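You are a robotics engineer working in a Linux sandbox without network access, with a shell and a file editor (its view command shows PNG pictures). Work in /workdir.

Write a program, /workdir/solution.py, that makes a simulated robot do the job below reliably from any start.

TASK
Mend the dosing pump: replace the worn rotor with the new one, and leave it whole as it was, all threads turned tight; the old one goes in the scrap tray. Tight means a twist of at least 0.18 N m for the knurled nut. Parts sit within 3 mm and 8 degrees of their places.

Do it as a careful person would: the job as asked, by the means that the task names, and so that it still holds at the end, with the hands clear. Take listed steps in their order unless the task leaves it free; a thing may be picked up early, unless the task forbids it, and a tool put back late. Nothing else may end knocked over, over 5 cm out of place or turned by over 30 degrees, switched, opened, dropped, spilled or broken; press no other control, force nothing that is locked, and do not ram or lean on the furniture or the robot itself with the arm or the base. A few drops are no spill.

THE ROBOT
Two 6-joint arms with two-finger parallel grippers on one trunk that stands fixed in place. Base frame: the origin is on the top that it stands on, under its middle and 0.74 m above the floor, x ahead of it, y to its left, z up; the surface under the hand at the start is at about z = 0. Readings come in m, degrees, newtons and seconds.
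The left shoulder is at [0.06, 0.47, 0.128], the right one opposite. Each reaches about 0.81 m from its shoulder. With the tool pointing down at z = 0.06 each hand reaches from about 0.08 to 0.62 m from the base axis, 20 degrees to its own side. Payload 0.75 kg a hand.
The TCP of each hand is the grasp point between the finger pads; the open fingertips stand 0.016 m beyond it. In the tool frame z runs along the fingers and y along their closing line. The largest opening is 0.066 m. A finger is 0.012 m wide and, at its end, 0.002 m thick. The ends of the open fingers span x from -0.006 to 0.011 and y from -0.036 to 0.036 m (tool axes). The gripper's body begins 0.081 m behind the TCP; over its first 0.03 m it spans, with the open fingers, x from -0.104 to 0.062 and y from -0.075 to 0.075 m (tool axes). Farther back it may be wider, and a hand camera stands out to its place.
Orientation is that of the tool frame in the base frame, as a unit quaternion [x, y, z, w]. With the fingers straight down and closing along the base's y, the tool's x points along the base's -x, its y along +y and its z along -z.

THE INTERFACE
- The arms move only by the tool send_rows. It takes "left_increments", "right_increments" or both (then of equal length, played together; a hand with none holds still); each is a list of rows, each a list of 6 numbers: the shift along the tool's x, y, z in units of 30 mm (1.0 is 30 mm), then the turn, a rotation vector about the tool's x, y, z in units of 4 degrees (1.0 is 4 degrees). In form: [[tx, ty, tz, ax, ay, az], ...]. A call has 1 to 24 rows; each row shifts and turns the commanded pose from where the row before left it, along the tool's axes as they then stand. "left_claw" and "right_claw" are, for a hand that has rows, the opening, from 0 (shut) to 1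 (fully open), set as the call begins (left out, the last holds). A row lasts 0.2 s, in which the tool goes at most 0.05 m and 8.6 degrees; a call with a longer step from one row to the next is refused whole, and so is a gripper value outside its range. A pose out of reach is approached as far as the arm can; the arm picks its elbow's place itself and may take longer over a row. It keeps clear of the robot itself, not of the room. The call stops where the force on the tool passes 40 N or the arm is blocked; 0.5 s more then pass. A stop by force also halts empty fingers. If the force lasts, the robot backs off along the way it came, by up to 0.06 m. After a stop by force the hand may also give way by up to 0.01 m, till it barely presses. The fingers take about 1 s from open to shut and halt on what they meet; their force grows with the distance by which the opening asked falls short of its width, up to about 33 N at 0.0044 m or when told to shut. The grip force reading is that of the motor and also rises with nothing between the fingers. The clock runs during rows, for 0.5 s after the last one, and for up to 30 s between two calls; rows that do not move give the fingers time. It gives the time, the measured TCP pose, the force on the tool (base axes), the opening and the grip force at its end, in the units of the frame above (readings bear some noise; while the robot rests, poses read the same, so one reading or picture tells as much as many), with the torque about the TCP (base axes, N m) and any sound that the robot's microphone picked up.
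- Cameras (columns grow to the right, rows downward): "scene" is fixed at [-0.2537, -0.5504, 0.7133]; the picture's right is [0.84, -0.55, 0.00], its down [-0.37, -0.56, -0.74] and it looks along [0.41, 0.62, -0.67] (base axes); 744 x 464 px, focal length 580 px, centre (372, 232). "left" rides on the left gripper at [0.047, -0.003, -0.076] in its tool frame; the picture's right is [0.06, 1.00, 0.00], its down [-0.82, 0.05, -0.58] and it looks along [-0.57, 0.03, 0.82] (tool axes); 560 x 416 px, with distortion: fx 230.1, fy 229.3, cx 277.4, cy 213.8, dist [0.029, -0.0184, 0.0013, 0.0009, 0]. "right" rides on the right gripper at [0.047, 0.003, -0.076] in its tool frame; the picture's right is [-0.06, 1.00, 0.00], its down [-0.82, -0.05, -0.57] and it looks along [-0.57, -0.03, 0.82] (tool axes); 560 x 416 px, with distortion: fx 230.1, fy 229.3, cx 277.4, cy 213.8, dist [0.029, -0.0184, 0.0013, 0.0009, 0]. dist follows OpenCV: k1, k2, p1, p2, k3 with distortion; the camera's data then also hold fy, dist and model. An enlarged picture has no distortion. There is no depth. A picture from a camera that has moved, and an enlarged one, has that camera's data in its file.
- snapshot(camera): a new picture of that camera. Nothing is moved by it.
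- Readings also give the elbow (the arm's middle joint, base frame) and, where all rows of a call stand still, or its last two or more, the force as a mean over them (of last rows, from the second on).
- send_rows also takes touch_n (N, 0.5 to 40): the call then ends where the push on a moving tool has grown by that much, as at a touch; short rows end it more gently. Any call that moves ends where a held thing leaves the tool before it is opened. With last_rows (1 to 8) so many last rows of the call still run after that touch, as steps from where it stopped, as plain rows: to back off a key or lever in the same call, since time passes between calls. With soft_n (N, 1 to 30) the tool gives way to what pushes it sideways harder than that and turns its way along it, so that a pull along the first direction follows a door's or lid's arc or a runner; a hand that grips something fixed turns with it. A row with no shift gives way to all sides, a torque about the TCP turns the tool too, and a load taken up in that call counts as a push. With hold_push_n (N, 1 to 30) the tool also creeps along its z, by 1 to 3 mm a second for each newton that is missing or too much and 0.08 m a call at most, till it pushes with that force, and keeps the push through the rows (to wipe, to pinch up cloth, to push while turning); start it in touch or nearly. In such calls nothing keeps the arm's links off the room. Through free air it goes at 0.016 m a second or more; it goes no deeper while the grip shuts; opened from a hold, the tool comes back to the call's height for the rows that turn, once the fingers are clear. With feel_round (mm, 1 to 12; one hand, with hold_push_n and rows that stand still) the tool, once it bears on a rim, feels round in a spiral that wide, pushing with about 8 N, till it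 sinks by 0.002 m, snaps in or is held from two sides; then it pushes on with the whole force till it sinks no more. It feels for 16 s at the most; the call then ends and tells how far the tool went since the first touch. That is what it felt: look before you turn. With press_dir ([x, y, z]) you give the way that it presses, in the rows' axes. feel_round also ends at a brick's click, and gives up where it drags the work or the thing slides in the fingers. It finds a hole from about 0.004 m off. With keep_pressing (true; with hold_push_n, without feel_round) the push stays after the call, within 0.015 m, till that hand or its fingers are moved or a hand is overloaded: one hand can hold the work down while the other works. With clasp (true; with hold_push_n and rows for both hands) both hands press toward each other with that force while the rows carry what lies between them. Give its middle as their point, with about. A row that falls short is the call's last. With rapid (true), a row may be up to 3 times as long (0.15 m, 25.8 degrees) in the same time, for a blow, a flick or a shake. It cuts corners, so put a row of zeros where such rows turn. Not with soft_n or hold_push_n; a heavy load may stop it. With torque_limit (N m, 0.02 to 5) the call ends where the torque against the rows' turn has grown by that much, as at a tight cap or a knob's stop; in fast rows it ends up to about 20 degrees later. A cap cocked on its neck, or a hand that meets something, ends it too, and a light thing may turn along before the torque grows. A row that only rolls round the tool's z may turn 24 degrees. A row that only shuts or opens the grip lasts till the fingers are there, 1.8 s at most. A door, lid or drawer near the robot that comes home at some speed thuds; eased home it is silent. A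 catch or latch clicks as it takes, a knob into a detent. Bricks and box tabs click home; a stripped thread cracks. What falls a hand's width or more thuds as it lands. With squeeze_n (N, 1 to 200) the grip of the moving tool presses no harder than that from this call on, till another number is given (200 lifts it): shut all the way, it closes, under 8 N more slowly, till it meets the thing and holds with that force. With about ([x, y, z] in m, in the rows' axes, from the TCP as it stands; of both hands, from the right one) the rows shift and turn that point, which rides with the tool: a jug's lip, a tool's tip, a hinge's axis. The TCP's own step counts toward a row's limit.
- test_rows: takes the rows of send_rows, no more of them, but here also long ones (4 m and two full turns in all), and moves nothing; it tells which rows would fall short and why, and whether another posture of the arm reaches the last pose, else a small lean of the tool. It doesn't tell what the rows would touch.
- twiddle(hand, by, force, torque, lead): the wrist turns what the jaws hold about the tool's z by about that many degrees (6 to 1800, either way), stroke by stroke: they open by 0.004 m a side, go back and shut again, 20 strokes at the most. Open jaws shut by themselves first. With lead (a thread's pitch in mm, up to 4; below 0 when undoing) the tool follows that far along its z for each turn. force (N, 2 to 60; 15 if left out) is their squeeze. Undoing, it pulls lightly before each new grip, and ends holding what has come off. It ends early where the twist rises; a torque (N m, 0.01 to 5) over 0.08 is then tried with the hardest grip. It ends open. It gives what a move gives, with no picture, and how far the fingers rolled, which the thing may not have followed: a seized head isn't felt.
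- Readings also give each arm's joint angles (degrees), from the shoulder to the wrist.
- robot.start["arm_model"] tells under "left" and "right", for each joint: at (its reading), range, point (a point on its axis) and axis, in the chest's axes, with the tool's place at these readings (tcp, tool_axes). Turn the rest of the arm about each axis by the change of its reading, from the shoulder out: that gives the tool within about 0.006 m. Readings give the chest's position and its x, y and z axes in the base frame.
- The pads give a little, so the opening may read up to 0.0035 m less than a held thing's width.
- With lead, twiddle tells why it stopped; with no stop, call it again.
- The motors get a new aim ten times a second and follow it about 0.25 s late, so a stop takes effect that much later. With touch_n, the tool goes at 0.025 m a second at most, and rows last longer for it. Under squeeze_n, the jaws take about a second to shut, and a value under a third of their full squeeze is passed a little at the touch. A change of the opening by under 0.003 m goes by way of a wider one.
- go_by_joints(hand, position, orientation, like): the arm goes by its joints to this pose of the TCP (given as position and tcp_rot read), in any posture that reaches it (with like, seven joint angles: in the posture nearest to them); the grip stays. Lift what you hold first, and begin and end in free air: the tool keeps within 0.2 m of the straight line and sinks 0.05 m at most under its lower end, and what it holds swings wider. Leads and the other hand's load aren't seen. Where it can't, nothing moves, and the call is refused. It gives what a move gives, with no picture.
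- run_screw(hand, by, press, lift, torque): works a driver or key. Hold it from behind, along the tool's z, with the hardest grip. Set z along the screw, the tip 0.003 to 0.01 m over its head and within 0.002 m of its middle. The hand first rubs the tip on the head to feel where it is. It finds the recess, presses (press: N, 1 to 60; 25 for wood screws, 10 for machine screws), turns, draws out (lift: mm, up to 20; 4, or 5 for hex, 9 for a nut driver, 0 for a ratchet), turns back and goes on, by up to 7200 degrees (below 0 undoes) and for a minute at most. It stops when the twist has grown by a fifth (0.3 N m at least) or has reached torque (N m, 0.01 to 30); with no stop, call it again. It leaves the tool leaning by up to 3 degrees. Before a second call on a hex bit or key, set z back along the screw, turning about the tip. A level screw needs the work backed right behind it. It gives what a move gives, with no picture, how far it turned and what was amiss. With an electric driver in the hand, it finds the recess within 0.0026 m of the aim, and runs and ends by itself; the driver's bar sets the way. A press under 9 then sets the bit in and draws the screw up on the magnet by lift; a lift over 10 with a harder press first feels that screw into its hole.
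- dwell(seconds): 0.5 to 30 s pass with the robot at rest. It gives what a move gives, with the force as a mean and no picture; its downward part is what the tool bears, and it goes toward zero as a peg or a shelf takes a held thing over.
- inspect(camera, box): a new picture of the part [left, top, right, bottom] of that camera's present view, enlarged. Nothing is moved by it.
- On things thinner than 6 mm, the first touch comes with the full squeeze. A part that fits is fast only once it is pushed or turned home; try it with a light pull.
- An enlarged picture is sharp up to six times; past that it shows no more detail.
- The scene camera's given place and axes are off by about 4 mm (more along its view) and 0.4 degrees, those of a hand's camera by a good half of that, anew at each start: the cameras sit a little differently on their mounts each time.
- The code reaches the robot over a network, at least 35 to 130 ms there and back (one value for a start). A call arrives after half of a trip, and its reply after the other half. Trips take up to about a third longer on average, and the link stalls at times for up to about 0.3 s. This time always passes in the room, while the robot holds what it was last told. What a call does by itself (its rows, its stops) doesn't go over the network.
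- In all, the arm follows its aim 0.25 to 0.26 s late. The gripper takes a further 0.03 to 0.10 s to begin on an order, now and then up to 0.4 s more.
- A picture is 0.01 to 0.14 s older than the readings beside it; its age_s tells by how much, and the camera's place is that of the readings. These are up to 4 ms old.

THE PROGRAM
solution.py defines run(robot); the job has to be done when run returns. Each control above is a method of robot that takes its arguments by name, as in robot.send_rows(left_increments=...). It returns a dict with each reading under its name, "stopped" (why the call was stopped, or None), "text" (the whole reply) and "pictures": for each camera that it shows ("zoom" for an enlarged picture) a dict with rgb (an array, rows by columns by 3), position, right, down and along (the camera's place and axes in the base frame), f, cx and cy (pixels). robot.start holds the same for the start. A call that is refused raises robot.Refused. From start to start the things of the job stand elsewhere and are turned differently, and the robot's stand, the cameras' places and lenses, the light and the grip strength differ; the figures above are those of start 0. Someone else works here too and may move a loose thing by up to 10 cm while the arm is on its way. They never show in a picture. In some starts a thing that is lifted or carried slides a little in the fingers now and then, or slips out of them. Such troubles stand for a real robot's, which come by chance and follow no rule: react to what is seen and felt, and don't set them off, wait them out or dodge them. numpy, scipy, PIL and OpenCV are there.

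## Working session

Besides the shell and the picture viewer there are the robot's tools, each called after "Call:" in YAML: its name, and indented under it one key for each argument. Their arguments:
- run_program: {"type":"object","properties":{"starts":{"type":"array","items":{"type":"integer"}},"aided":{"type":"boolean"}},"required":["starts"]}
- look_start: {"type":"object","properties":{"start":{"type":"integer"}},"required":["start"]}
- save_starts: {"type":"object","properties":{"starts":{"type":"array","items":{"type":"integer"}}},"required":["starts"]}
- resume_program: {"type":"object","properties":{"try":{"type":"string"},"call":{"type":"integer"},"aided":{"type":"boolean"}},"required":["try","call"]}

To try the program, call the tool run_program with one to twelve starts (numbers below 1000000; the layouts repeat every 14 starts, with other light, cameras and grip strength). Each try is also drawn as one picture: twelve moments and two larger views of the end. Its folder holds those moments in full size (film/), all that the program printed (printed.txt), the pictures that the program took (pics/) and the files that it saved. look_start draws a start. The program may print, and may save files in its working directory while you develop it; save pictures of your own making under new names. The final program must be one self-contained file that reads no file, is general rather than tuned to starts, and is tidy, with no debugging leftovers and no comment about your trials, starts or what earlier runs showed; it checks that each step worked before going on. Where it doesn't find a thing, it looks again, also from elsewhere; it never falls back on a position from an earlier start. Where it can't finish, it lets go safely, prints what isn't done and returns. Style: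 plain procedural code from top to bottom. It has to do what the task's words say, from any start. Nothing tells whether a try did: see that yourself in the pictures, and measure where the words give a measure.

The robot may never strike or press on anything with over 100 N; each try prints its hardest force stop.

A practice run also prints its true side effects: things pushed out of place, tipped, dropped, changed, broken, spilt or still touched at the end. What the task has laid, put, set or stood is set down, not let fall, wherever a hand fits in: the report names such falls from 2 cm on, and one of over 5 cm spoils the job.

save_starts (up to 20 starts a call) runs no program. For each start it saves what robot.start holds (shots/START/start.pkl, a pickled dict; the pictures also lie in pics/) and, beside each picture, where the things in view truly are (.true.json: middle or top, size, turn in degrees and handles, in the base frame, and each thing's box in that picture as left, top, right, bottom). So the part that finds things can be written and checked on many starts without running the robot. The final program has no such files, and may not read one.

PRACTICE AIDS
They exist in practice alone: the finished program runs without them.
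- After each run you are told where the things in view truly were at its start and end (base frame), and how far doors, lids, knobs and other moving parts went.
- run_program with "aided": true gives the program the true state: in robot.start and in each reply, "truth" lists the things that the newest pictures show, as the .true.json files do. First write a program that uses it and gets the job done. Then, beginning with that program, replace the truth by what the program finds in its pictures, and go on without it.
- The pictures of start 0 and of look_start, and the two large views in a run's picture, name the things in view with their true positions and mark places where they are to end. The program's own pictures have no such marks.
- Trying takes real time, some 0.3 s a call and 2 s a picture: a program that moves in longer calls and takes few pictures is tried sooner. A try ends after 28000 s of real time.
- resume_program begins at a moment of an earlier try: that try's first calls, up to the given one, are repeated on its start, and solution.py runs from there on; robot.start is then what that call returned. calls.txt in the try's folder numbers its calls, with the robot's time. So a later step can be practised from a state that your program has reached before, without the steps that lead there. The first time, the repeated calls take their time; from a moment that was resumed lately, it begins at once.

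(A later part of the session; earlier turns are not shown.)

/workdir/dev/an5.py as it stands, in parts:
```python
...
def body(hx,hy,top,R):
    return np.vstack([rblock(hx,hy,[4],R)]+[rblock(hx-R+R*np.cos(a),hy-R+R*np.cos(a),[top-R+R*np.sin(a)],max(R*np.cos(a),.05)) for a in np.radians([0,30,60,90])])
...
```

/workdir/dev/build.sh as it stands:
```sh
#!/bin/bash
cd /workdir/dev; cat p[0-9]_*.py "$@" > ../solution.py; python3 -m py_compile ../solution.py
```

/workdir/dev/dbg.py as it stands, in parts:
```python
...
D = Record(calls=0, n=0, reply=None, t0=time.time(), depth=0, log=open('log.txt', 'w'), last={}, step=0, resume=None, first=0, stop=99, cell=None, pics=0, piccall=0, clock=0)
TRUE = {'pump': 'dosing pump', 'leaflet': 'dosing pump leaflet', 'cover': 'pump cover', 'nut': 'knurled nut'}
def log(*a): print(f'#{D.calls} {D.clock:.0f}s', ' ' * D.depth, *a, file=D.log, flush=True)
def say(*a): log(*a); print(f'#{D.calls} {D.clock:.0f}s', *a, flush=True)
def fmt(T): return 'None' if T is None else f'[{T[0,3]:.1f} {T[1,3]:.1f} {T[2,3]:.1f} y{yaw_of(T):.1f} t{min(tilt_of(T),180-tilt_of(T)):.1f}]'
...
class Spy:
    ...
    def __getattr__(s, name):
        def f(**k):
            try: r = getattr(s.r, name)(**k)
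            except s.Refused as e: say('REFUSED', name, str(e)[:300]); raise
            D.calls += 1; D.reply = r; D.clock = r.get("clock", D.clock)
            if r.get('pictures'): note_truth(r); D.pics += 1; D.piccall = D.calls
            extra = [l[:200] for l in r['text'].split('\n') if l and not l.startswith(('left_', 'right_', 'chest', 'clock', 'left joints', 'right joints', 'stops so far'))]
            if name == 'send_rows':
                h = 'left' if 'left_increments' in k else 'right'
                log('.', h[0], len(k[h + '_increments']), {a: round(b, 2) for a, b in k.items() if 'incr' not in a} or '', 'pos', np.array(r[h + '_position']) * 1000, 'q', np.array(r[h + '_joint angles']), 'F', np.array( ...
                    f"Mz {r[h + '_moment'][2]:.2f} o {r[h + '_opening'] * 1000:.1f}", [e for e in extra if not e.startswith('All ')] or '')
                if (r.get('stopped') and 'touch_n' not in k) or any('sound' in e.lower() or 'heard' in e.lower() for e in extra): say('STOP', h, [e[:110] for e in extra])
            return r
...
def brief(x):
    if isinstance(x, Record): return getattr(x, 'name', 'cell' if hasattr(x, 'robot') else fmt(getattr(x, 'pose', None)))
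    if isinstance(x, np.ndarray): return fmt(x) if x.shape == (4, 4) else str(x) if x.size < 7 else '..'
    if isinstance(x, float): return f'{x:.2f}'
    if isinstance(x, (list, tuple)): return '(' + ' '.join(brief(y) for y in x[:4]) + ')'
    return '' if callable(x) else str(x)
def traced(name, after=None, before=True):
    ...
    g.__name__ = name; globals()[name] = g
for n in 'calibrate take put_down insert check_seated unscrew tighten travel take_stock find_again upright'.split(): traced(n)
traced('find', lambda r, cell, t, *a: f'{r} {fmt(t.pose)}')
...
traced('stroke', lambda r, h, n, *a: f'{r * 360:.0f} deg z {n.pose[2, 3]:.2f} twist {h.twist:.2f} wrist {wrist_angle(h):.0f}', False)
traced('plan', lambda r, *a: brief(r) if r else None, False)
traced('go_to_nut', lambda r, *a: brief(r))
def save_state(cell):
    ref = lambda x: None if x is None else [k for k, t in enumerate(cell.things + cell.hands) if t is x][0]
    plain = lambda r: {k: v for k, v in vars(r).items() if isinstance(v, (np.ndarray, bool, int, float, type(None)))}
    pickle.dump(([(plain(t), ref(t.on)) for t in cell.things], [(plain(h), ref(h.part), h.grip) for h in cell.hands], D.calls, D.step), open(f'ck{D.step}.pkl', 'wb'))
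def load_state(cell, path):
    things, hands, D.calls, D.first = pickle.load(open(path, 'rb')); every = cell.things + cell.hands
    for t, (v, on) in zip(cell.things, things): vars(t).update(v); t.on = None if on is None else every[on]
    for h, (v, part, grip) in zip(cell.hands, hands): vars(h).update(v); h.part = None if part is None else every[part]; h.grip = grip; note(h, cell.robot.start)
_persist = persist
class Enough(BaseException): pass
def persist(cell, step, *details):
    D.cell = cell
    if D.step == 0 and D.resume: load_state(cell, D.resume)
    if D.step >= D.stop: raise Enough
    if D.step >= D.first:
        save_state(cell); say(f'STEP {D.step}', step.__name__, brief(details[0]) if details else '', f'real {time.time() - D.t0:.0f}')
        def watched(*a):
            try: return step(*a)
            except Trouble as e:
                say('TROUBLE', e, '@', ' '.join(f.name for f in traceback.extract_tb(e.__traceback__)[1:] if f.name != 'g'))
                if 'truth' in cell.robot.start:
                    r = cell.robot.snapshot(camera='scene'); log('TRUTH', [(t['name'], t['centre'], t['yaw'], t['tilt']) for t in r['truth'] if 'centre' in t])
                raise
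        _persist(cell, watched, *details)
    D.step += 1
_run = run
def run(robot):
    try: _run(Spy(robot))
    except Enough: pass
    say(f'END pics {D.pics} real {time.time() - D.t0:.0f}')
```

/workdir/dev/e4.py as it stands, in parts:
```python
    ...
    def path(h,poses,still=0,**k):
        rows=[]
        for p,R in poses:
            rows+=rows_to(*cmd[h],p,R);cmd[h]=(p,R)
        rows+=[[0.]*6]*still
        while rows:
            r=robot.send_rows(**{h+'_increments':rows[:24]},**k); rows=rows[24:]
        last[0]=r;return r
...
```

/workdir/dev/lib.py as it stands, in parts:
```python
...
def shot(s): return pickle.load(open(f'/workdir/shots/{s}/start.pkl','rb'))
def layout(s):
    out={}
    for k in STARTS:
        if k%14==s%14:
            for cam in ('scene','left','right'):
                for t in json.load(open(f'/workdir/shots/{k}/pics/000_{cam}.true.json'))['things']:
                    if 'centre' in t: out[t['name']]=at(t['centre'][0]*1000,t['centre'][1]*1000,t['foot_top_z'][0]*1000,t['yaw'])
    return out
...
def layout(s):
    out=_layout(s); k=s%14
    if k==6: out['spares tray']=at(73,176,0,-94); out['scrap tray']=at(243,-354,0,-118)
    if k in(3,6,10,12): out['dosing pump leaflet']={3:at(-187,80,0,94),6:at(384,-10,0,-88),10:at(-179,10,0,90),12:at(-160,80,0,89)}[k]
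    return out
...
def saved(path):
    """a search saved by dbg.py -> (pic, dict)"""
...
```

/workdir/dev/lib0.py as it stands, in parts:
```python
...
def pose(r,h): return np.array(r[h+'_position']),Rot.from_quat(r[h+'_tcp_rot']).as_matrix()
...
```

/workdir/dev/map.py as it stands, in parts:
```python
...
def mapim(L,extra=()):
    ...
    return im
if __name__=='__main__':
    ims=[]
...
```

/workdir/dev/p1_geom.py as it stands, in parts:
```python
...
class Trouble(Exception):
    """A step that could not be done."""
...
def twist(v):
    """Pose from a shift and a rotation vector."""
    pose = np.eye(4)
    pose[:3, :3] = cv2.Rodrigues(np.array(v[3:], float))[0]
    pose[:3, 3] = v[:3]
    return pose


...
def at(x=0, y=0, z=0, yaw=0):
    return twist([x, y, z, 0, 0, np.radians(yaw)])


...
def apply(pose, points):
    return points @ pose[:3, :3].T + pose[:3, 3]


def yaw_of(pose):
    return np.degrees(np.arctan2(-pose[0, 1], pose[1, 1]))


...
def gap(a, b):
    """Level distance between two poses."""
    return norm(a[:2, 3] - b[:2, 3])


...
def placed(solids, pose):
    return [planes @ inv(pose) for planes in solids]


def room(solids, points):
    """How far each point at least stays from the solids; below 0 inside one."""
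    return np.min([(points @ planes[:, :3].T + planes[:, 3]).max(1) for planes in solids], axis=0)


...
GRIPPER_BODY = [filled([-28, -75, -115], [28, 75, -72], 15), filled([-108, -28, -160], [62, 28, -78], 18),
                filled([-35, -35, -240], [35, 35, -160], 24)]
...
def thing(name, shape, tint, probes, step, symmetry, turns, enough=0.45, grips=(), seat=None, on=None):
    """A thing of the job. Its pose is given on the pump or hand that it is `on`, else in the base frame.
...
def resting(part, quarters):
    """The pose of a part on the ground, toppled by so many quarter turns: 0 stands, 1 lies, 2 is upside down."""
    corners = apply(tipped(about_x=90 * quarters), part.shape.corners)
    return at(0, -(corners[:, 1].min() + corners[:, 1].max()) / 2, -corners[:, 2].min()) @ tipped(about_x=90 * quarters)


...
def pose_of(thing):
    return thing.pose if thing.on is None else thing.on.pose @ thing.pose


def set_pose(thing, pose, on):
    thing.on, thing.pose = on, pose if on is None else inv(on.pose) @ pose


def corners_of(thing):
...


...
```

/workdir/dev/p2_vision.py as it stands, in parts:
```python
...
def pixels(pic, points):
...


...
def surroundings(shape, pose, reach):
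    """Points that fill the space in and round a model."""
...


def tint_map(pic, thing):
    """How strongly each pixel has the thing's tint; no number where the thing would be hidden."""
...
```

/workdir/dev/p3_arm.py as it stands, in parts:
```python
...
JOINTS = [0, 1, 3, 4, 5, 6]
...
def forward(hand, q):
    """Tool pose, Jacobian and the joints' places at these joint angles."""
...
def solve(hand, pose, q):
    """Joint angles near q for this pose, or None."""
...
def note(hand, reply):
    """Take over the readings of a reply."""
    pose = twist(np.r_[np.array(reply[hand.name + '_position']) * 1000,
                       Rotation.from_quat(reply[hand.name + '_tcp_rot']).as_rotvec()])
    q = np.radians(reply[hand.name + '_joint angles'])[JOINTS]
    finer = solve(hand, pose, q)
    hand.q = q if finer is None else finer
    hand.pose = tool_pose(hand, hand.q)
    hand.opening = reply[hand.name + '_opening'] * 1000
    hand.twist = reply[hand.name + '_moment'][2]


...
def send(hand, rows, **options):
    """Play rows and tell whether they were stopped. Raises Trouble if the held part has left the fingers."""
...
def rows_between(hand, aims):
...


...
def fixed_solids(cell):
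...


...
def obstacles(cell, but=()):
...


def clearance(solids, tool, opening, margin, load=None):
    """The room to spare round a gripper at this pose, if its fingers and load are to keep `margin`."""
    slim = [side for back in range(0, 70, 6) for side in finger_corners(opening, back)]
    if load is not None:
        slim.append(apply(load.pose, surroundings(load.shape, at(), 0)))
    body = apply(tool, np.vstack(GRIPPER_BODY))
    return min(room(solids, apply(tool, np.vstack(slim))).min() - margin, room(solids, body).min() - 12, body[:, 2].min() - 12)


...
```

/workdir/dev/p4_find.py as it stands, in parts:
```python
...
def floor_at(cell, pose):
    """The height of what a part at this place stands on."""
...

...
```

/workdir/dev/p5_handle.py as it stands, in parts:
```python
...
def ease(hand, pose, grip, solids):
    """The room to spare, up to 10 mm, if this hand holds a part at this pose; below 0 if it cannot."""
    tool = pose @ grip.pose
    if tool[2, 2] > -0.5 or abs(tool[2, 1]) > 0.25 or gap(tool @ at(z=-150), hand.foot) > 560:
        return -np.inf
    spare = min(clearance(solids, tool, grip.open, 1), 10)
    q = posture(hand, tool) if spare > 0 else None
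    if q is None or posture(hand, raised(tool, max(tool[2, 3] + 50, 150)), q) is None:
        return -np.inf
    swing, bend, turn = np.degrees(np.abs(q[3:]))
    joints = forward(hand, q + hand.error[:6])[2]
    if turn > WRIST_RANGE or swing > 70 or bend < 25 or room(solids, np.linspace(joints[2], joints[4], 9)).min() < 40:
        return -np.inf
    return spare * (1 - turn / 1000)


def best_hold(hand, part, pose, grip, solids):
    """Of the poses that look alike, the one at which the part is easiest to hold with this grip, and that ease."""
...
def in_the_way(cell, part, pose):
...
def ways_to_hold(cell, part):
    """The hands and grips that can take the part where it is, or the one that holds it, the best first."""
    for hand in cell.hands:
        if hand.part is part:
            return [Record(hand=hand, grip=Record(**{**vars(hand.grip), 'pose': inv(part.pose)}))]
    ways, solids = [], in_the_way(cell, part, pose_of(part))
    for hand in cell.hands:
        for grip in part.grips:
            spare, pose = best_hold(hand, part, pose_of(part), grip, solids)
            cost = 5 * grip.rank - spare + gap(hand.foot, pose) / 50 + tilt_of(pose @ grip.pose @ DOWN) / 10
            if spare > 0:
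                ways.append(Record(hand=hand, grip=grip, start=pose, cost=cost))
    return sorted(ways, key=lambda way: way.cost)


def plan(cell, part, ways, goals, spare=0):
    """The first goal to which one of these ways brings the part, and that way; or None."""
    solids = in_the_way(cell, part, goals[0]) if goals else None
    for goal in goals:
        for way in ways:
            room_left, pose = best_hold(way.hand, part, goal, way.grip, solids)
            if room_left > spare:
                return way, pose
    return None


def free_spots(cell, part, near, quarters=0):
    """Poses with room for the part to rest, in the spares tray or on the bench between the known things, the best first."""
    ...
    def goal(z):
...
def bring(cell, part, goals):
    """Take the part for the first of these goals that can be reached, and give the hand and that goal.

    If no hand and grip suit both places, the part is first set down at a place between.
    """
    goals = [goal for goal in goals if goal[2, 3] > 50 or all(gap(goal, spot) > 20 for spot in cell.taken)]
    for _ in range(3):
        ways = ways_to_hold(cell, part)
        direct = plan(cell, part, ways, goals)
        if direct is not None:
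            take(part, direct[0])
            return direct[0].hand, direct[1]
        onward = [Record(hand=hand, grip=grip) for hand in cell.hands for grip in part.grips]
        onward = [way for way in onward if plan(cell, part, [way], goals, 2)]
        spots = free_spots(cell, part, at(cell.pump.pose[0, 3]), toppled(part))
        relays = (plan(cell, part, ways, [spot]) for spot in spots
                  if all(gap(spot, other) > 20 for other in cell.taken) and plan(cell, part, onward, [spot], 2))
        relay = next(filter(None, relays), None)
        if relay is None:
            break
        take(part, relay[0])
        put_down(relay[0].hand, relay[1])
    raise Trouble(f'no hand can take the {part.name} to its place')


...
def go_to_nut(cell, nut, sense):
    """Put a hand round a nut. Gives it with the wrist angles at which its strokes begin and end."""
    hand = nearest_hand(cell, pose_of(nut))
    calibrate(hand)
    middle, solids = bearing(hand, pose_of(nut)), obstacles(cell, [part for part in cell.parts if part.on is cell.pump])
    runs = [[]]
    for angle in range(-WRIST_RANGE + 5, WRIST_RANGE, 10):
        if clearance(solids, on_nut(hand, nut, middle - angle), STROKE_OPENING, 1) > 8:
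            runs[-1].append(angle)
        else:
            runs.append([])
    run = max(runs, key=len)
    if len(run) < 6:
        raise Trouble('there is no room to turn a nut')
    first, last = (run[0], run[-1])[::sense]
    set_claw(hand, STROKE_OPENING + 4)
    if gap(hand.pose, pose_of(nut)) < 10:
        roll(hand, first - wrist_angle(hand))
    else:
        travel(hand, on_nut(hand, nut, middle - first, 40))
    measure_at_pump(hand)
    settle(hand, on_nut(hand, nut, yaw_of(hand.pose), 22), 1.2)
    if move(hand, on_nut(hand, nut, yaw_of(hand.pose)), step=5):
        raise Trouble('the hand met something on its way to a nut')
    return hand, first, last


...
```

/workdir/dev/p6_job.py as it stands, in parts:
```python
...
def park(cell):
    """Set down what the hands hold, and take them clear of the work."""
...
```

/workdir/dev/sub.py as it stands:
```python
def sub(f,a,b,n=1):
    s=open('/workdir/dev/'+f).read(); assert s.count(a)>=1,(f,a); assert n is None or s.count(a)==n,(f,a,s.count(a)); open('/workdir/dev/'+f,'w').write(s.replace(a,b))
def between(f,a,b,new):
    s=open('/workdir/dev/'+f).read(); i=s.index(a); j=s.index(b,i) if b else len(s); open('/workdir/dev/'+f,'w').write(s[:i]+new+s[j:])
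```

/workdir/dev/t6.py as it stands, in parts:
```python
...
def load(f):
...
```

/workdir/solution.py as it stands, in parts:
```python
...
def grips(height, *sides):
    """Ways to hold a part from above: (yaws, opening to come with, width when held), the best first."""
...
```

```bash
cd /workdir/dev
python3 - <<'E'
exec(open('sub.py').read())
sub('dbg.py',"for n in 'calibrate take put_down insert check_seated unscrew tighten travel take_stock find_again upright'.split(): traced(n)","for n in 'calibrate take put_down insert check_seated unscrew tighten travel get_clear find_again find_at_seat find_pump_again park mount'.split(): traced(n)\ntraced('bring', lambda r, *a: brief(r))\ntraced('has_tint', lambda r, *a: r, False)")
sub('dbg.py',"traced('plan', lambda r, *a: brief(r) if r else None, False)\n","")
sub('dbg.py',"for h in cell.hands], D.calls, D.step), open","for h in cell.hands], D.calls, D.step, cell.scene.pose, cell.taken), open")
sub('dbg.py',"things, hands, D.calls, D.first = pickle","things, hands, D.calls, D.first, cell.scene.pose, cell.taken = pickle")
between('dbg.py',"_persist = persist","_run = run",'''_persist = persist
class Enough(BaseException): pass
def persist(cell, step, *details):
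    D.cell = cell; trouble = None
    if D.step == 0 and D.resume: load_state(cell, D.resume)
    if D.step >= D.stop: raise Enough
    if D.step >= D.first:
        save_state(cell); say(f'STEP {D.step}', step.__name__, brief(details[0]) if details else '', f'real {time.time() - D.t0:.0f}')
        if D.step in D.before: D.before[D.step](cell)
        trouble = _persist(cell, step, *details)
    D.step += 1
    return trouble
D.before = {}
def trouble_init(s, *a):
    Exception.__init__(s, *a)
    say('TROUBLE', *a, '@', ' '.join(f.name for f in traceback.extract_stack()[:-1] if f.name not in ('g', 'run', 'persist', '<module>') and 'solution' in f.filename))
    if 'truth' in D.cell.robot.start:
        r = D.cell.robot.snapshot(camera='scene'); log('TRUTH', [(t['name'], t['centre'], t['yaw'], t['tilt']) for t in r['truth'] if 'centre' in t])
Trouble.__init__ = trouble_init
''')
E
cat > mock.py <<'E'
exec(open('lib.py').read())
import sys,traceback,os
class Refused(Exception): pass
class Mock:
    Refused=Refused
    def __init__(s,n):
        s.start=shot(n); s.r=dict(s.start); s.clock=0; s.calls=0; s.cell=None; s.slow=0; s.worst=(99,''); s.width=25; s.low=99
    def send_rows(s,**k):
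        name=[n for n in('left','right') if n+'_increments' in k][0]; hand=[h for h in s.cell.hands if h.name==name][0]
        rows=k[name+'_increments']; assert 1<=len(rows)<=24,len(rows)
        T=forward(hand,hand.q)[0]; q=hand.q
        for r in rows:
            r=np.array(r)*np.r_[[30]*3,[np.radians(4)]*3]
            assert norm(r[:3])<50 and (np.degrees(norm(r[3:]))<8.6 or norm(r[:5])==0 and np.degrees(abs(r[5]))<=24),r
            T=T@twist(r); q=solve(hand,T,q); assert q is not None
            assert (q>hand.limits[:,0]).all() and (q<hand.limits[:,1]).all(), np.degrees(q)
            c=room(fixed_solids(s.cell)+placed(s.cell.leaflet.shape.bulk,s.L['dosing pump leaflet']),apply(T,np.vstack(GRIPPER_BODY))).min()
            if c<s.worst[0]: s.worst=(round(c),fmt(T))
            s.low=min(s.low,apply(T,np.vstack(GRIPPER_BODY))[:,2].min())
        s.clock+=.2*len(rows)+.6; s.calls+=1
        a=np.zeros(7); a[JOINTS]=np.degrees(q)
        s.r.update({name+'_position':T[:3,3]/1000,name+'_tcp_rot':Rotation.from_matrix(T[:3,:3]).as_quat(),name+'_joint angles':a,'stopped':None})
        if name+'_claw' in k:
            o=k[name+'_claw']*66
            s.r[name+'_opening']=(o or s.width)/1000
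        nut=min(s.cell.nuts,key=lambda n:gap(pose_of(n),T)) if s.cell.pump.pose is not None else None
        s.r[name+'_moment']=[0,0,0.5 if nut is not None and nut.on is s.cell.pump and nut.pose[2,3]<88.01 else 0.05]
        return dict(s.r)
def drive(hand,path,**o):
    for f in range(0,len(path),24): send(hand,rows_between(hand,[hand.q]+path[f:f+24]),**o); hand.aim=hand.q
    return False
_lt=list_things
def list_things(cell): cell.robot.cell=cell; _lt(cell)
def find(cell,t,*a,**k):
    if t.name in os.environ.get('MISS','').split(','): return False
    t.pose=cell.robot.L[{'pump':'dosing pump','leaflet':'dosing pump leaflet'}.get(t.name,t.name)]; return True
def measure_hand(hand,n=0): hand.measured_at=hand.q; return True
def measure_mount(h): return True
def measure_scene(c): pass
def finish(cell): park(cell)
def sight(hand,part,*a): return pose_of(part)
_take=take
def take(part,way):
    way.hand.cell.robot.width=way.grip.width; _take(part,way)
_bring=bring
def bring(cell,part,goals):
    t=time.time(); hand,goal=_bring(cell,part,goals)
    LOG.append(f"{part.name.split()[0]}:{hand.name[0]}r{hand.grip.rank}"+(f'L{hand.grip.lean}' if hand.grip.lean else '')+f"y{yaw_of(hand.pose):.0f}>({goal[0,3]:.0f},{goal[1,3]:.0f},{goal[2,3]:.0f})"+(f' T{time.time()-t:.0f}' if time.time()-t>8 else '')); return hand,goal
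_put=put_down
def put_down(hand,goal):
    if sys._getframe(1).f_code.co_name=='bring': LOG.append(f'RELAY {hand.name[0]} {fmt(goal)}')
    EXTRA.append((apply(goal,hand.part.shape.corners),(0,160,0) if hand.name=='left' else (200,0,200))); _put(hand,goal)
_g=go_to_nut
def go_to_nut(*a):
    a[0].robot.width=25; r=_g(*a)
    if a[2]<0: LOG.append(f'span{r[1]},{r[2]}')
    return r
def trouble_init(s,*a): Exception.__init__(s,*a); LOG.append('TROUBLE '+a[0]+' @'+sys._getframe(1).f_code.co_name)
Trouble.__init__=trouble_init
LOG=[]; EXTRA=[]
if __name__=='__main__':
  for n in eval(sys.argv[1]):
    R=Mock(n); R.L=layout(n); LOG.clear(); EXTRA.clear(); t=time.time()
    try: run(R)
    except Exception as e: LOG.append(traceback.format_exc()[-700:])
    print(n,f'{R.clock:.0f}s {R.calls}c real{time.time()-t:.0f} worst{R.worst[0]}',' '.join(LOG),flush=True)
    if len(sys.argv)>2:
        import map as M
        cv2.imwrite(f'/tmp/map{n}.png',cv2.resize(cv2.putText(M.mapim(R.L,EXTRA),str(n),(5,25),0,.9,(0,0,0),2),None,fx=.7,fy=.7,interpolation=cv2.INTER_AREA))
E
export OMP_NUM_THREADS=1; ./build.sh dbg.py; (python3 mock.py [0,1,2,3,4,5,6] m > o1.txt 2>&1 &  python3 mock.py [7,8,9,10,11,12,13] m > o2.txt 2>&1; wait); cat o1.txt o2.txt
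```

```text
0 625s 257c real53 worst21 span140,-140 nut:rr0y89>(172,-135,0) span140,-140 nut:lr0y-91>(124,147,0) cover:lr0y-1>(283,211,0) worn:rr0y89>(110,-239,4) new:lr0y-15>(133,1,66) cover:lr0y-8>(133,1,84) nut:rr0y59>(132,-45,94) nut:lr0y59>(134,47,94)
1 658s 280c real50 worst13 span140,-140 nut:lr0y-86>(193,-3,0) span140,-140 nut:lr0y-86>(227,319,4) cover:lr0y4>(80,273,0) RELAY l [190.0 -50.0 0.0 yaw 4.0 tilt 0.0] worn:rr0y4>(147,-176,4) new:lr0y-84>(160,123,66) cover:lr0y-86>(160,123,84) RELAY r [190.0 -20.0 0.0 yaw -56.0 tilt 0.0] nut:lr0y-86>(163,77,94) nut:lr0y-56>(157,169,94)
2 617s 255c real54 worst17 span140,-140 nut:rr0y63>(247,-124,0) span140,-140 nut:lr0y-87>(243,158,0) cover:lr0y3>(275,262,0) worn:rr0y93>(163,-217,4) new:lr0y-150>(155,2,66) cover:lr0y-9>(155,2,84) nut:rr0y93>(157,-44,94) nut:lr0y-57>(153,48,94)
Stopped because no hand can take the nut to its place. Not done: fit and tighten the first nut; fit and tighten the second nut; get clear and check the scrap tray
3 968s 398c real150 worst19 span140,-140 nut:lr0y-74>(133,156,0) span140,-140 nut:rr0y76>(111,-114,0) cover:rr0y166>(72,-259,4) worn:lr0y-104>(81,266,4) new:rr0y77>(162,21,66) cover:rr0y14>(162,21,84) RELAY l [132.0 160.0 0.0 yaw 166.0 tilt 0.0] RELAY l [132.0 160.0 0.0 yaw 166.0 tilt 0.0] RELAY l [132.0 160.0 0.0 yaw 166.0 tilt 0.0] TROUBLE no hand can take the nut to its place @bring RELAY l [132.0 160.0 0.0 yaw 166.0 tilt 0.0] RELAY l [132.0 160.0 0.0 yaw 166.0 tilt 0.0] RELAY l [132.0 160.0 0.0 yaw 166.0 tilt 0.0] TROUBLE no hand can take the nut to its place @bring RELAY l [132.0 160.0 0.0 yaw 166.0 tilt 0.0] RELAY l [132.0 160.0 0.0 yaw 166.0 tilt 0.0] RELAY l [132.0 160.0 0.0 yaw 166.0 tilt 0.0] TROUBLE no hand can take the nut to its place @bring RELAY l [132.0 160.0 0.0 yaw 166.0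 tilt 0.0] RELAY l [132.0 160.0 0.0 yaw 166.0 tilt 0.0] RELAY l [132.0 160.0 0.0 yaw 166.0 tilt 0.0] TROUBLE no hand can take the nut to its place @bring RELAY l [132.0 160.0 0.0 yaw 166.0 tilt 0.0] RELAY l [132.0 160.0 0.0 yaw 166.0 tilt 0.0] RELAY l [132.0 160.0 0.0 yaw 166.0 tilt 0.0] TROUBLE no hand can take the nut to its place @bring
Stopped because no hand can take the nut to its place. Not done: fit and tighten the first nut; fit and tighten the second nut; get clear and check the scrap tray
4 380s 149c real161 worst18 span140,-140 nut:rr0y89>(264,-61,0) span140,-140 nut:lr0y-91>(286,151,0) cover:lr0y-1>(165,265,4) worn:rr0y89>(154,-222,4) new:lr0y-86>(165,-5,66) cover:lr0y-96>(165,-5,84) TROUBLE no hand can take the nut to its place @bring TROUBLE no hand can take the nut to its place @bring TROUBLE no hand can take the nut to its place @bring TROUBLE no hand can take the nut to its place @bring TROUBLE no hand can take the nut to its place @bring
5 631s 258c real48 worst23 span140,-140 nut:rr0y78>(217,-123,0) span140,-140 nut:lr0y-72>(79,215,4) cover:lr0y-162>(243,191,0) worn:rr0y108>(128,-257,4) new:lr0y25>(153,1,66) cover:lr0y-3>(153,1,84) nut:rr0y-72>(167,-43,94) nut:lr0y-72>(139,45,94)
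6 622s 267c real46 worst14 span140,-140 nut:rr0y88>(246,-163,0) span140,-140 nut:rr0y88>(250,-111,0) cover:rr1y88>(98,-267,0) worn:rr0y88>(243,-354,4) RELAY l [188.0 30.0 0.0 yaw -2.0 tilt 0.0] new:rr0y-2>(118,-117,66) cover:rr1y-2>(118,-117,84) nut:rr0y88>(116,-163,94) nut:rr0y88>(120,-71,94)
7 649s 267c real64 worst16 span140,-140 nut:rr0y70>(168,-103,0) span140,-140 nut:lr0y-80>(242,127,0) cover:lr0y10>(160,232,4) worn:rr0y100>(180,-251,4) new:lr0y16>(150,32,66) cover:lr0y-83>(150,32,84) RELAY r [200.0 -100.0 0.0 yaw -50.0 tilt 0.0] nut:rr0y-50>(158,-13,94) nut:lr0y70>(142,77,94)
8 387s 151c real38 worst12 span140,-140 nut:rr0y66>(254,-90,0) span140,-140 nut:lr0y-84>(222,124,0) cover:rr1y66>(243,-198,0) worn:rr0y66>(76,-226,4) new:lr0y-67>(163,-18,66) cover:rr1y126>(163,-18,84) ath, **options)
  File "/workdir/dev/mock.py", line 30, in drive
    for f in range(0,len(path),24): send(hand,rows_between(hand,[hand.q]+path[f:f+24]),**o); hand.aim=hand.q
                                    ~~~~^^^^^^^^^^^^^^^^^^^^^^^^^^^^^^^^^^^^^^^^^^^^^^^^^^^
  File "/workdir/dev/p3_arm.py", line 94, in send
    reply = hand.cell.robot.send_rows(**{hand.name + '_increments': np.array(rows, float).tolist()}, **options)
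  File "/workdir/dev/mock.py", line 16, in send_rows
    assert (q>hand.limits[:,0]).all() and (q<hand.limits[:,1]).all(), np.degrees(q)
           ^^^^^^^^^^^^^^^^^^^^^^^^^^^^^^^^^^^^^^^^^^^^^^^^^^^^^^^^^
AssertionError: [  62.42   -0.26  139.17 -183.97   13.93  181.51]

9 634s 258c real56 worst16 span140,-140 nut:rr0y83>(258,-68,0) span140,-140 nut:lr0y-67>(130,244,4) cover:lr0y-7>(214,138,0) worn:rr0y83>(176,-238,4) new:lr0y-86>(134,8,66) cover:lr1y173>(134,8,84) nut:rr0y-157>(128,-38,94) nut:lr0y-67>(140,54,94)
10 671s 275c real58 worst18 span140,-140 nut:lr0y-71>(66,151,0) span140,-140 nut:rr0y79>(118,-99,0) cover:rr0y169>(127,-244,4) worn:lr0y-101>(64,274,4) new:rr0y145>(157,36,66) cover:rr0y21>(157,36,84) nut:lr0y139>(166,81,94) RELAY r [127.0 -200.0 4.0 yaw -41.0 tilt 0.0] nut:rr0y79>(148,-9,94)
11 632s 260c real56 worst18 span140,-140 nut:rr0y90>(246,-91,0) span140,-140 nut:lr0y-90>(250,119,0) cover:lr0y-150>(283,239,0) worn:rr0y120>(142,-216,4) new:lr0y-132>(153,19,66) cover:lr0y-0>(153,19,84) nut:rr0y-60>(176,-21,94) nut:lr0y-60>(130,59,94)
12 631s 261c real48 worst16 span140,-140 nut:lr0y-89>(-1,195,0) span140,-140 nut:rr0y91>(101,-187,4) cover:rr0y1>(-20,-191,0) worn:lr0y-89>(120,231,4) new:rr0y137>(120,39,66) cover:rr0y-19>(120,39,84) nut:lr0y-89>(119,85,94) nut:rr0y91>(121,-7,94)
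13 628s 257c real52 worst16 span140,-140 nut:rr0y94>(153,-120,0) span140,-140 nut:lr0y-86>(237,102,0) cover:lr0y4>(170,276,4) worn:rr0y94>(163,-269,4) new:lr0y3>(130,16,66) cover:lr0y4>(130,16,84) nut:rr0y-56>(133,-30,94) nut:lr0y64>(127,62,94)
```

```bash
cd /workdir/dev; cat > x13.py <<'E'
import sys; sys.argv=['mock']
src=open('mock.py').read().replace("if __name__=='__main__':","if 0:"); exec(src)
_m=mount
def mount(cell,part,top):
    if part.round:
        pickle.dump(None,open('/tmp/x','wb'))
        print('part',fmt(pose_of(part)))
        for h in cell.hands:
            for g in part.grips[:3]:
                goal=cell.pump.pose@part.seat
                print(h.name,g.lean,best_hold(h,part,pose_of(part),g,in_the_way(cell,part,pose_of(part)))[0],best_hold(h,part,goal,g,in_the_way(cell,part,goal))[0])
        g=part.grips[0]
        for h in cell.hands:
          for P in (pose_of(part),goal):
            sol=in_the_way(cell,part,P)
            print(h.name,[(round(clearance(sol,P@at(yaw=y)@g.pose,g.open,1),1),round(ease(h,P@at(yaw=y),g,sol),1)) for y in range(0,360,30)])
        raise SystemExit
    _m(cell,part,top)
R=Mock(4); R.L=layout(4); run(R)
E
OMP_NUM_THREADS=1 python3 x13.py
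```

```text
part [264.2 -61.0 -8.0 yaw 119.0 tilt 0.0]
left 0 -inf 9.876390883201143
left 35 -inf -inf
left 35 -inf -inf
right 0 -inf 9.86977919629007
right 35 -inf -inf
right 35 -inf -inf
left [(np.float64(-8.0), -inf), (np.float64(-17.5), -inf), (np.float64(-7.0), -inf), (np.float64(-8.0), -inf), (np.float64(-8.0), -inf), (np.float64(-8.0), -inf), (np.float64(-8.0), -inf), (np.float64(-19.1), -inf), (np.float64(-19.4), -inf), (np.float64(-14.6), -inf), (np.float64(-8.0), -inf), (np.float64(-8.0), -inf)]
left [(np.float64(17.5), np.float64(9.9)), (np.float64(9.0), np.float64(8.8)), (np.float64(2.4), np.float64(2.3)), (np.float64(3.7), np.float64(3.4)), (np.float64(7.8), np.float64(7.0)), (np.float64(14.0), np.float64(8.6)), (np.float64(17.5), -inf), (np.float64(14.0), -inf), (np.float64(7.8), np.float64(6.8)), (np.float64(3.7), np.float64(3.3)), (np.float64(2.4), np.float64(2.2)), (np.float64(9.0), np.float64(8.6))]
right [(np.float64(-8.0), -inf), (np.float64(-17.5), -inf), (np.float64(-7.0), -inf), (np.float64(-8.0), -inf), (np.float64(-8.0), -inf), (np.float64(-8.0), -inf), (np.float64(-8.0), -inf), (np.float64(-19.1), -inf), (np.float64(-19.4), -inf), (np.float64(-14.6), -inf), (np.float64(-8.0), -inf), (np.float64(-8.0), -inf)]
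right [(np.float64(17.5), -inf), (np.float64(9.0), np.float64(7.7)), (np.float64(2.4), np.float64(2.2)), (np.float64(3.7), np.float64(3.4)), (np.float64(7.8), np.float64(7.5)), (np.float64(14.0), np.float64(9.8)), (np.float64(17.5), np.float64(9.9)), (np.float64(14.0), np.float64(9.6)), (np.float64(7.8), np.float64(7.3)), (np.float64(3.7), np.float64(3.3)), (np.float64(2.4), np.float64(2.1)), (np.float64(9.0), -inf)]
```

```bash
cd /workdir/dev; python3 - <<'E'
exec(open('sub.py').read())
sub('p3_arm.py','''    """The room to spare round a gripper at this pose, if its fingers and load are to keep `margin`."""''','''    """The room to spare round a gripper at this pose, if it and its load are to keep `margin`, its body 6 mm at least."""''')
sub('p3_arm.py','''    return min(room(solids, apply(tool, np.vstack(slim))).min() - margin, room(solids, body).min() - 12, body[:, 2].min() - 12)''',
'''    return min(room(solids, apply(tool, np.vstack(slim))).min() - margin,
               min(room(solids, body).min(), body[:, 2].min() - 4) - max(margin, 6))''')
sub('p5_handle.py','''    """The room to spare, up to 10 mm, if''','''    """The room to spare, up to 14 mm, if''')
sub('p5_handle.py','min(clearance(solids, tool, grip.open, 1), 10)','min(clearance(solids, tool, grip.open, 1), 14)')
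sub('p5_handle.py','''    swing, bend, turn = np.degrees(np.abs(q[3:]))''','''    swing, bend, turn = np.degrees([abs(q[3]), q[4], abs(q[5])])''')
sub('p5_handle.py','''def plan(cell, part, ways, goals, spare=0):
    """The first goal to which one of these ways brings the part, and that way; or None."""''','''def plan(cell, part, ways, goals, spare):
    """The first goal to which one of these ways brings the part with room to spare, and that way; or None."""''')
sub('p5_handle.py','''        direct = plan(cell, part, ways, goals)
''','''        direct = (len(goals) > 1 and plan(cell, part, ways, goals, 10)) or plan(cell, part, ways, goals, 0)
''')
sub('p5_handle.py','''        relays = (plan(cell, part, ways, [spot]) for spot in spots
                  if all(gap(spot, other) > 20 for other in cell.taken) and plan(cell, part, onward, [spot], 2))''','''        relays = (plan(cell, part, ways, [spot], 4) for spot in spots
                  if all(gap(spot, other) > 20 for other in cell.taken) and plan(cell, part, onward, [spot], 6))''')
sub('p5_handle.py',"STROKE_OPENING, 1) > 8:","STROKE_OPENING, 1) > 10:")
sub('mock.py',"def sight(hand,part,*a): return pose_of(part)","def sight(hand,part,*a): return pose_of(part) if part.on is not None or not part.grips else at(z=floor_at(hand.cell,part.pose)-corners_of(part)[:,2].min())@part.pose")
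E
export OMP_NUM_THREADS=1; (python3 mock.py [0,1,2,3,4,5,6] m > o1.txt 2>&1 &  python3 mock.py [7,8,9,10,11,12,13] m > o2.txt 2>&1; wait); cat o1.txt o2.txt | cut -c1-420
```

```text
0 634s 259c real56 worst21 span140,-140 nut:rr0y89>(172,-135,0) span140,-140 nut:lr0y-91>(124,147,0) cover:lr1y-91>(283,211,0) worn:rr0y89>(110,-239,4) new:lr0y-15>(133,1,66) cover:lr0y-8>(133,1,84) nut:rr0y-61>(132,-45,94) nut:lr0y59>(134,47,94)
1 627s 266c real47 worst13 span140,-140 nut:lr0y-86>(193,-3,0) span140,-140 nut:lr0y-86>(227,319,4) cover:lr1y-86>(80,273,0) RELAY l [190.0 -50.0 0.0 yaw 154.0 tilt 0.0] worn:rr0y154>(147,-176,4) T9 new:lr0y-84>(160,123,66) cover:lr0y-86>(160,123,84) nut:lr0y-56>(163,77,94) nut:lr0y-56>(157,169,94)
2 613s 255c real31 worst20 span140,-140 nut:rr0y63>(247,-124,0) span140,-140 nut:lr0y-87>(243,158,0) cover:lr1y-87>(275,262,0) worn:rr0y93>(163,-217,4) new:lr0y-150>(155,2,66) cover:lr0y-9>(155,2,84) nut:rr0y93>(157,-44,94) nut:lr0y-57>(153,48,94)
3 610s 253c real37 worst19 span140,-140 nut:lr0y-74>(133,156,0) span140,-140 nut:rr0y76>(111,-114,0) cover:rr1y76>(72,-259,4) worn:lr0y-104>(81,266,4) new:rr0y77>(162,21,66) cover:rr0y14>(162,21,84) nut:lr0y-104>(173,66,94) nut:rr0y106>(151,-24,94)
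4 621s 253c real46 worst25 span140,-140 nut:rr0y89>(264,-141,0) span140,-140 nut:lr0y-91>(286,151,0) cover:lr1y-91>(165,265,4) worn:rr0y89>(154,-222,4) new:lr0y-86>(165,-5,66) cover:lr0y-96>(165,-5,84) nut:rr0y179>(164,-51,94) nut:lr0y-151>(166,41,94)
5 620s 255c real48 worst23 span140,-140 nut:rr0y78>(217,-123,0) span140,-140 nut:lr0y-72>(79,215,4) cover:lr1y-72>(243,191,0) worn:rr0y108>(128,-257,4) new:lr0y25>(153,1,66) cover:lr0y-3>(153,1,84) nut:rr0y78>(167,-43,94) nut:lr0y-72>(139,45,94)
6 621s 267c real46 worst14 span140,-140 nut:rr0y88>(246,-163,0) span140,-140 nut:rr0y88>(250,-111,0) cover:rr1y88>(98,-267,0) worn:rr0y88>(243,-354,4) RELAY l [188.0 30.0 0.0 yaw -2.0 tilt 0.0] new:rr0y-2>(118,-117,66) cover:rr1y-2>(118,-117,84) nut:rr0y88>(116,-163,94) nut:rr0y88>(120,-71,94)
7 625s 255c real52 worst16 span140,-140 nut:rr0y70>(168,-103,0) span140,-140 nut:lr0y-80>(242,127,0) cover:lr1y-80>(160,232,4) worn:rr0y100>(180,-251,4) new:lr0y16>(150,32,66) cover:lr0y-83>(150,32,84) nut:rr0y130>(158,-13,94) nut:lr0y70>(142,77,94)
8 610s 253c real48 worst24 span140,-140 nut:rr0y66>(204,-290,0) span140,-140 nut:lr0y-84>(222,124,0) cover:rr1y66>(243,-198,0) worn:rr0y66>(76,-226,4) new:lr0y-67>(163,-18,66) cover:rr1y126>(163,-18,84) nut:rr0y36>(144,-60,94) nut:lr0y-24>(182,24,94)
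9 625s 257c real33 worst16 span140,-140 nut:rr0y83>(258,-68,0) span140,-140 nut:lr0y-67>(130,244,4) cover:lr1y-97>(214,138,0) worn:rr0y83>(176,-238,4) new:lr0y-86>(134,8,66) cover:lr0y-97>(134,8,84) nut:rr0y83>(128,-38,94) nut:lr0y-67>(140,54,94)
10 631s 258c real40 worst18 span140,-140 nut:lr0y-71>(66,151,0) span140,-140 nut:rr0y79>(118,-99,0) cover:rr1y79>(127,-244,4) worn:lr0y-101>(64,274,4) new:rr0y145>(157,36,66) cover:rr0y21>(157,36,84) nut:lr0y-11>(166,81,94) nut:rr0y109>(148,-9,94)
11 626s 259c real50 worst18 span140,-140 nut:rr0y90>(246,-91,0) span140,-140 nut:lr0y-90>(250,119,0) cover:lr1y-60>(283,239,0) worn:rr0y120>(142,-216,4) new:lr0y-132>(153,19,66) cover:lr0y-0>(153,19,84) nut:rr0y-60>(176,-21,94) nut:lr0y-60>(130,59,94)
12 630s 260c real46 worst16 span140,-140 nut:lr0y-89>(-1,195,0) span140,-140 nut:rr0y91>(101,-187,4) cover:rr1y91>(-20,-191,0) worn:lr0y-89>(120,231,4) new:rr0y137>(120,39,66) cover:rr0y-19>(120,39,84) nut:lr0y-29>(119,85,94) nut:rr0y91>(121,-7,94)
13 629s 258c real52 worst16 span140,-140 nut:rr0y94>(153,-120,0) span140,-140 nut:lr0y-86>(237,102,0) cover:lr1y-86>(170,276,4) worn:rr0y94>(163,-269,4) new:lr0y-177>(130,16,66) cover:lr0y4>(130,16,84) nut:rr0y64>(133,-30,94) nut:lr0y64>(127,62,94)
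```

```bash
cd /workdir/dev; python3 - <<'E'
exec(open('sub.py').read())
sub('p5_handle.py','cost = 5 * grip.rank - spare +','cost = 5 * grip.rank - min(spare, 10) +')
E
cat > x13.py <<'E'
import sys
src=open('mock.py').read().replace("if __name__=='__main__':","if 0:"); exec(src)
rng=np.random.default_rng(int(sys.argv[2]))
def set_aside(cell,part):
    g=plan(cell,part,ways_to_hold(cell,part),free_spots(cell,part,pose_of(part),0),10)[1]; set_pose(part,g,None)
def scrap(cell,part): set_pose(part,cell.scrap.pose@at(z=4),None)
def tighten(cell,nut): pass
_m=mount
def mount(cell,part,top):
    if part.topples and part is not cell.nuts[1]:
        q=int(rng.integers(1,3))
        for _ in range(200):
            a=rng.uniform(0,6.28); r=rng.uniform(30,100)
            P=at(part.pose[0,3]+r*np.cos(a),part.pose[1,3]+r*np.sin(a),0,rng.uniform(0,360)); P=at(z=floor_at(cell,P))@P@resting(part,q)
            if room(obstacles(cell,[part]),apply(P,surroundings(part.shape,at(),0))).min()>3: break
        part.pose=P; LOG.append(f'\n   {part.name} q{q} ({P[0,3]:.0f},{P[1,3]:.0f})')
        try: _m(cell,part,top)
        except Trouble:
            for h in cell.hands: h.part=None
            part.on=cell.pump; part.pose=part.seat
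    else: part.on=cell.pump; part.pose=part.seat
for n in eval(sys.argv[1]):
    R=Mock(n); R.L=layout(n); LOG.clear(); t=time.time()
    try: run(R)
    except Exception as e: LOG.append(traceback.format_exc()[-500:])
    print(n,f'real{time.time()-t:.0f} worst{R.worst[0]} low{R.low:.0f}',' '.join(LOG),flush=True)
E
export OMP_NUM_THREADS=1; (MISS=leaflet python3 mock.py [12,3,10] > o3.txt 2>&1; timeout 400 python3 x13.py [0,1,2,3,4,5,6] 1 > o1.txt 2>&1 )&  timeout 560 python3 x13.py [7,8,9,10,11,12,13] 2 > o2.txt 2>&1; wait; cat o3.txt o1.txt o2.txt | cut -c1-330
```

```text
12 649s 262c real51 worst3 span140,-140 nut:lr0y-89>(9,195,0) span140,-140 nut:rr0y91>(101,-187,4) cover:lr0y1>(0,269,0) worn:lr0y-89>(120,231,4) new:rr0y137>(120,39,66) cover:lr0y-179>(120,39,84) nut:lr0y-179>(119,85,94) nut:rr0y91>(121,-7,94)
3 615s 254c real42 worst19 span140,-140 nut:lr0y-74>(133,156,0) span140,-140 nut:rr0y76>(111,-114,0) cover:rr0y166>(72,-259,4) worn:lr0y-104>(81,266,4) new:rr0y77>(162,21,66) cover:rr0y14>(162,21,84) nut:lr0y-104>(173,66,94) nut:rr0y106>(151,-24,94)
10 634s 259c real46 worst18 span140,-140 nut:lr0y-71>(66,151,0) span140,-140 nut:rr0y79>(118,-99,0) cover:rr0y169>(127,-244,4) worn:lr0y-101>(64,274,4) new:rr0y145>(157,36,66) cover:rr0y21>(157,36,84) nut:lr0y-11>(166,81,94) nut:rr0y109>(148,-9,94)
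0 real152 worst13 low18 
   new rotor q1 (174,254) new:lr3L55y-152>(84,144,0) new:lr0y-91>(133,1,66) 
   nut q2 (211,-92) RELAY r [223.0 -280.0 31.5 yaw 149.0 tilt 0.0] nut:rr3L140y-91>(37,-129,13) T69 RELAY r [223.3 -264.3 13.0 yaw -1.0 tilt 90.0] nut:rr3L55y-91>(27,-139,0) T54 nut:rr0y149>(132,-45,94)
1 real110 worst20 low22 
   new rotor q2 (63,53) TROUBLE no hand can take the new rotor to its place @bring 
   nut q1 (132,-7) RELAY l [126.9 261.2 13.0 yaw -119.4 tilt 90.0] nut:lr3L55y34>(52,153,0) T61 nut:lr0y-176>(163,77,94)
7 real92 worst10 low13 
   new rotor q2 (141,293) new:lr3L140y-114>(306,287,8) T10 RELAY l [274.6 267.3 8.1 yaw -143.4 tilt 90.0] new:lr3L55y10>(296,237,0) T17 RELAY l [300.0 270.0 0.0 yaw 160.0 tilt 0.0] new:lr0y-20>(150,32,66) T8 
   nut q1 (234,-132) RELAY r [145.2 -104.6 13.0 yaw -173.4 tilt 90.0] nut:rr3L55y-20>(74,-152,0) T32 nut:rr0y130>(158,-13,94)
8 real58 worst7 low21 
   new rotor q1 (189,295) new:lr3L55y-117>(359,325,0) T10 new:lr1y-114>(163,-18,66) 
   nut q1 (250,-251) RELAY r [251.4 -124.3 13.0 yaw 6.0 tilt 90.0] nut:rr3L55y-84>(250,-211,0) T26 nut:rr0y66>(144,-60,94)
9 real169 worst12 low13 
   new rotor q2 (111,147) new:lr3L140y56>(343,322,8) T18 RELAY l [78.4 226.1 12.1 yaw 49.6 tilt 90.0] new:lr3L55y-157>(343,292,0) T19 RELAY l [254.0 220.0 0.0 yaw -67.0 tilt 0.0] new:lr0y-67>(134,8,66) T22 
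   nut q2 (223,-11) RELAY l [184.0 160.0 31.5 yaw 23.0 tilt 0.0] nut:lr3L125y-7>(69,213,17) T48 nut:lr3L55y23>(339,293,0) T15 RELAY l [184.0 160.0 0.0 yaw 83.0 tilt 0.0] nut:lr0y-37>(128,-38,94) T19
10 real82 worst13 low21 
   new rotor q1 (-42,-276) RELAY r [61.8 -244.9 12.1 yaw 45.6 tilt 90.0] new:rr3L55y-161>(198,-126,0) T23 new:rr0y79>(157,36,66) 
   nut q1 (1,103) TROUBLE no hand can take the nut to its place @bring
11 real140 worst9 low13 
   new rotor q2 (177,275) new:lr3L140y50>(71,135,8) T15 RELAY l [160.8 253.6 12.1 yaw 86.6 tilt 90.0] new:lr3L55y-120>(61,135,0) T19 new:lr1y150>(153,19,66) 
   nut q2 (273,-55) RELAY r [243.0 -290.0 31.5 yaw 150.0 tilt 0.0] nut:rr3L140y-90>(39,-133,13) T39 RELAY r [243.0 -264.2 13.0 yaw -0.0 tilt 90.0] nut:rr3L55y-90>(49,-133,0) T39 nut:rr0y150>(176,-21,94)
```

```bash
cd /workdir/dev; cat > x14.py <<'E'
exec(open('lib.py').read())
import re
def val(pic,tint,thing,pose):
    hull = cv2.convexHull(pixels(pic, apply(pose, thing.shape.corners)).clip(-9999, 9999).astype(np.int32))
    within = cv2.fillConvexPoly(np.zeros(tint.shape, np.uint8), hull, 1)
    width = 2 * int(np.sqrt(within.sum()) / 6) + 5
    inner, outer = (tint[(mask > 0) & np.isfinite(tint)] for mask in (within, cv2.dilate(within, np.ones((width, width))) - within))
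    return (np.percentile(inner, 70) - np.median(outer)) if min(len(inner), len(outer)) > 9 else np.nan
cell=Record(); list_things(cell)
res={}
for f in sorted(glob.glob('/workdir/runs/025_start*/o/*.pkl')):
    d=pickle.load(open(f,'rb'))
    th={t.name:t for t in cell.things}.get(d['name'])
    if th is None or d['found']['score']<th.enough or d['found']['pose'][2,3]>8: continue
    if th.name=='pump' and d['call']>25: continue
    key=(f.split('/')[3],th.name,d['pose'][2,3]>600)
    if sum(k[:3]==key for k in res)>=2: continue
    pic,_=saved(f); tint=tint_map(pic,th)
    res[key+(f[-12:-4],)]=val(pic,tint,th,d['found']['pose'])
for name in {k[1] for k in res}:
  for sc in (True,False):
    v=sorted((round(float(x),2),k[0][9:],k[3]) for k,x in res.items() if k[1]==name and k[2]==sc)
    if v: print(name,'scene' if sc else 'hand',len(v),v[:3],v[len(v)//2][0])
E
OMP_NUM_THREADS=1 python3 x14.py
```

```text
scrap tray scene 11 [(2.2, '8', '0014_008'), (2.23, '1', '0014_008'), (2.27, '3', '0014_008')] 2.35
scrap tray hand 2 [(2.22, '12', '0127_075'), (2.3, '4', '0026_014')] 2.3
nut hand 22 [(1.17, '1', '0174_049'), (1.26, '12', '0213_098'), (1.33, '1', '0095_031')] 1.8
new rotor scene 8 [(2.06, '8', '0016_009'), (2.11, '4', '0028_015'), (2.17, '10', '0283_082')] 2.18
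new rotor hand 20 [(1.43, '1', '0025_013'), (1.74, '9', '0031_016'), (1.86, '9', '0257_070')] 2.33
worn rotor scene 1 [(2.3, '1', '0243_065')] 2.3
worn rotor hand 10 [(1.8, '7', '0258_063'), (2.26, '10', '0266_079'), (2.27, '9', '0241_066')] 2.37
spares tray scene 11 [(1.96, '3', '0012_007'), (2.19, '5', '0015_010'), (2.38, '7', '0012_007')] 2.41
spares tray hand 1 [(2.42, '12', '0125_074')] 2.42
cover scene 2 [(3.67, '10', '0236_073'), (3.71, '10', '0327_095')] 3.71
cover hand 15 [(0.44, '8', '0235_055'), (0.44, '8', '0306_072'), (0.46, '2', '0239_069')] 2.8
leaflet scene 11 [(1.23, '5', '0006_003'), (1.3, '9', '0006_002'), (1.34, '1', '0005_002')] 1.38
pump scene 8 [(0.71, '13', '0007_003'), (0.74, '7', '0008_004'), (0.8, '4', '0012_008')] 0.93
pump hand 9 [(0.77, '3', '0025_012'), (0.92, '11', '0023_012'), (0.97, '5', '0025_014')] 1.07
```

```bash
cd /workdir/dev; ./build.sh dbg.py; ls ../runs | tail -14 | tr '\n' ' '; for s in 1 2 3 4 5 7 8 9 10 11 12 13; do echo -n "$s:"; grep -c TROUBLE ../runs/025_start$s/log.txt; done | tr '\n' ' '
```

```text
024_start3 024_start6 025_start1 025_start10 025_start11 025_start12 025_start13 025_start2 025_start3 025_start4 025_start5 025_start7 025_start8 025_start9 1:3 2:2 3:0 4:0 5:2 7:0 8:1 9:2 10:3 11:1 12:2 13:1 
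```

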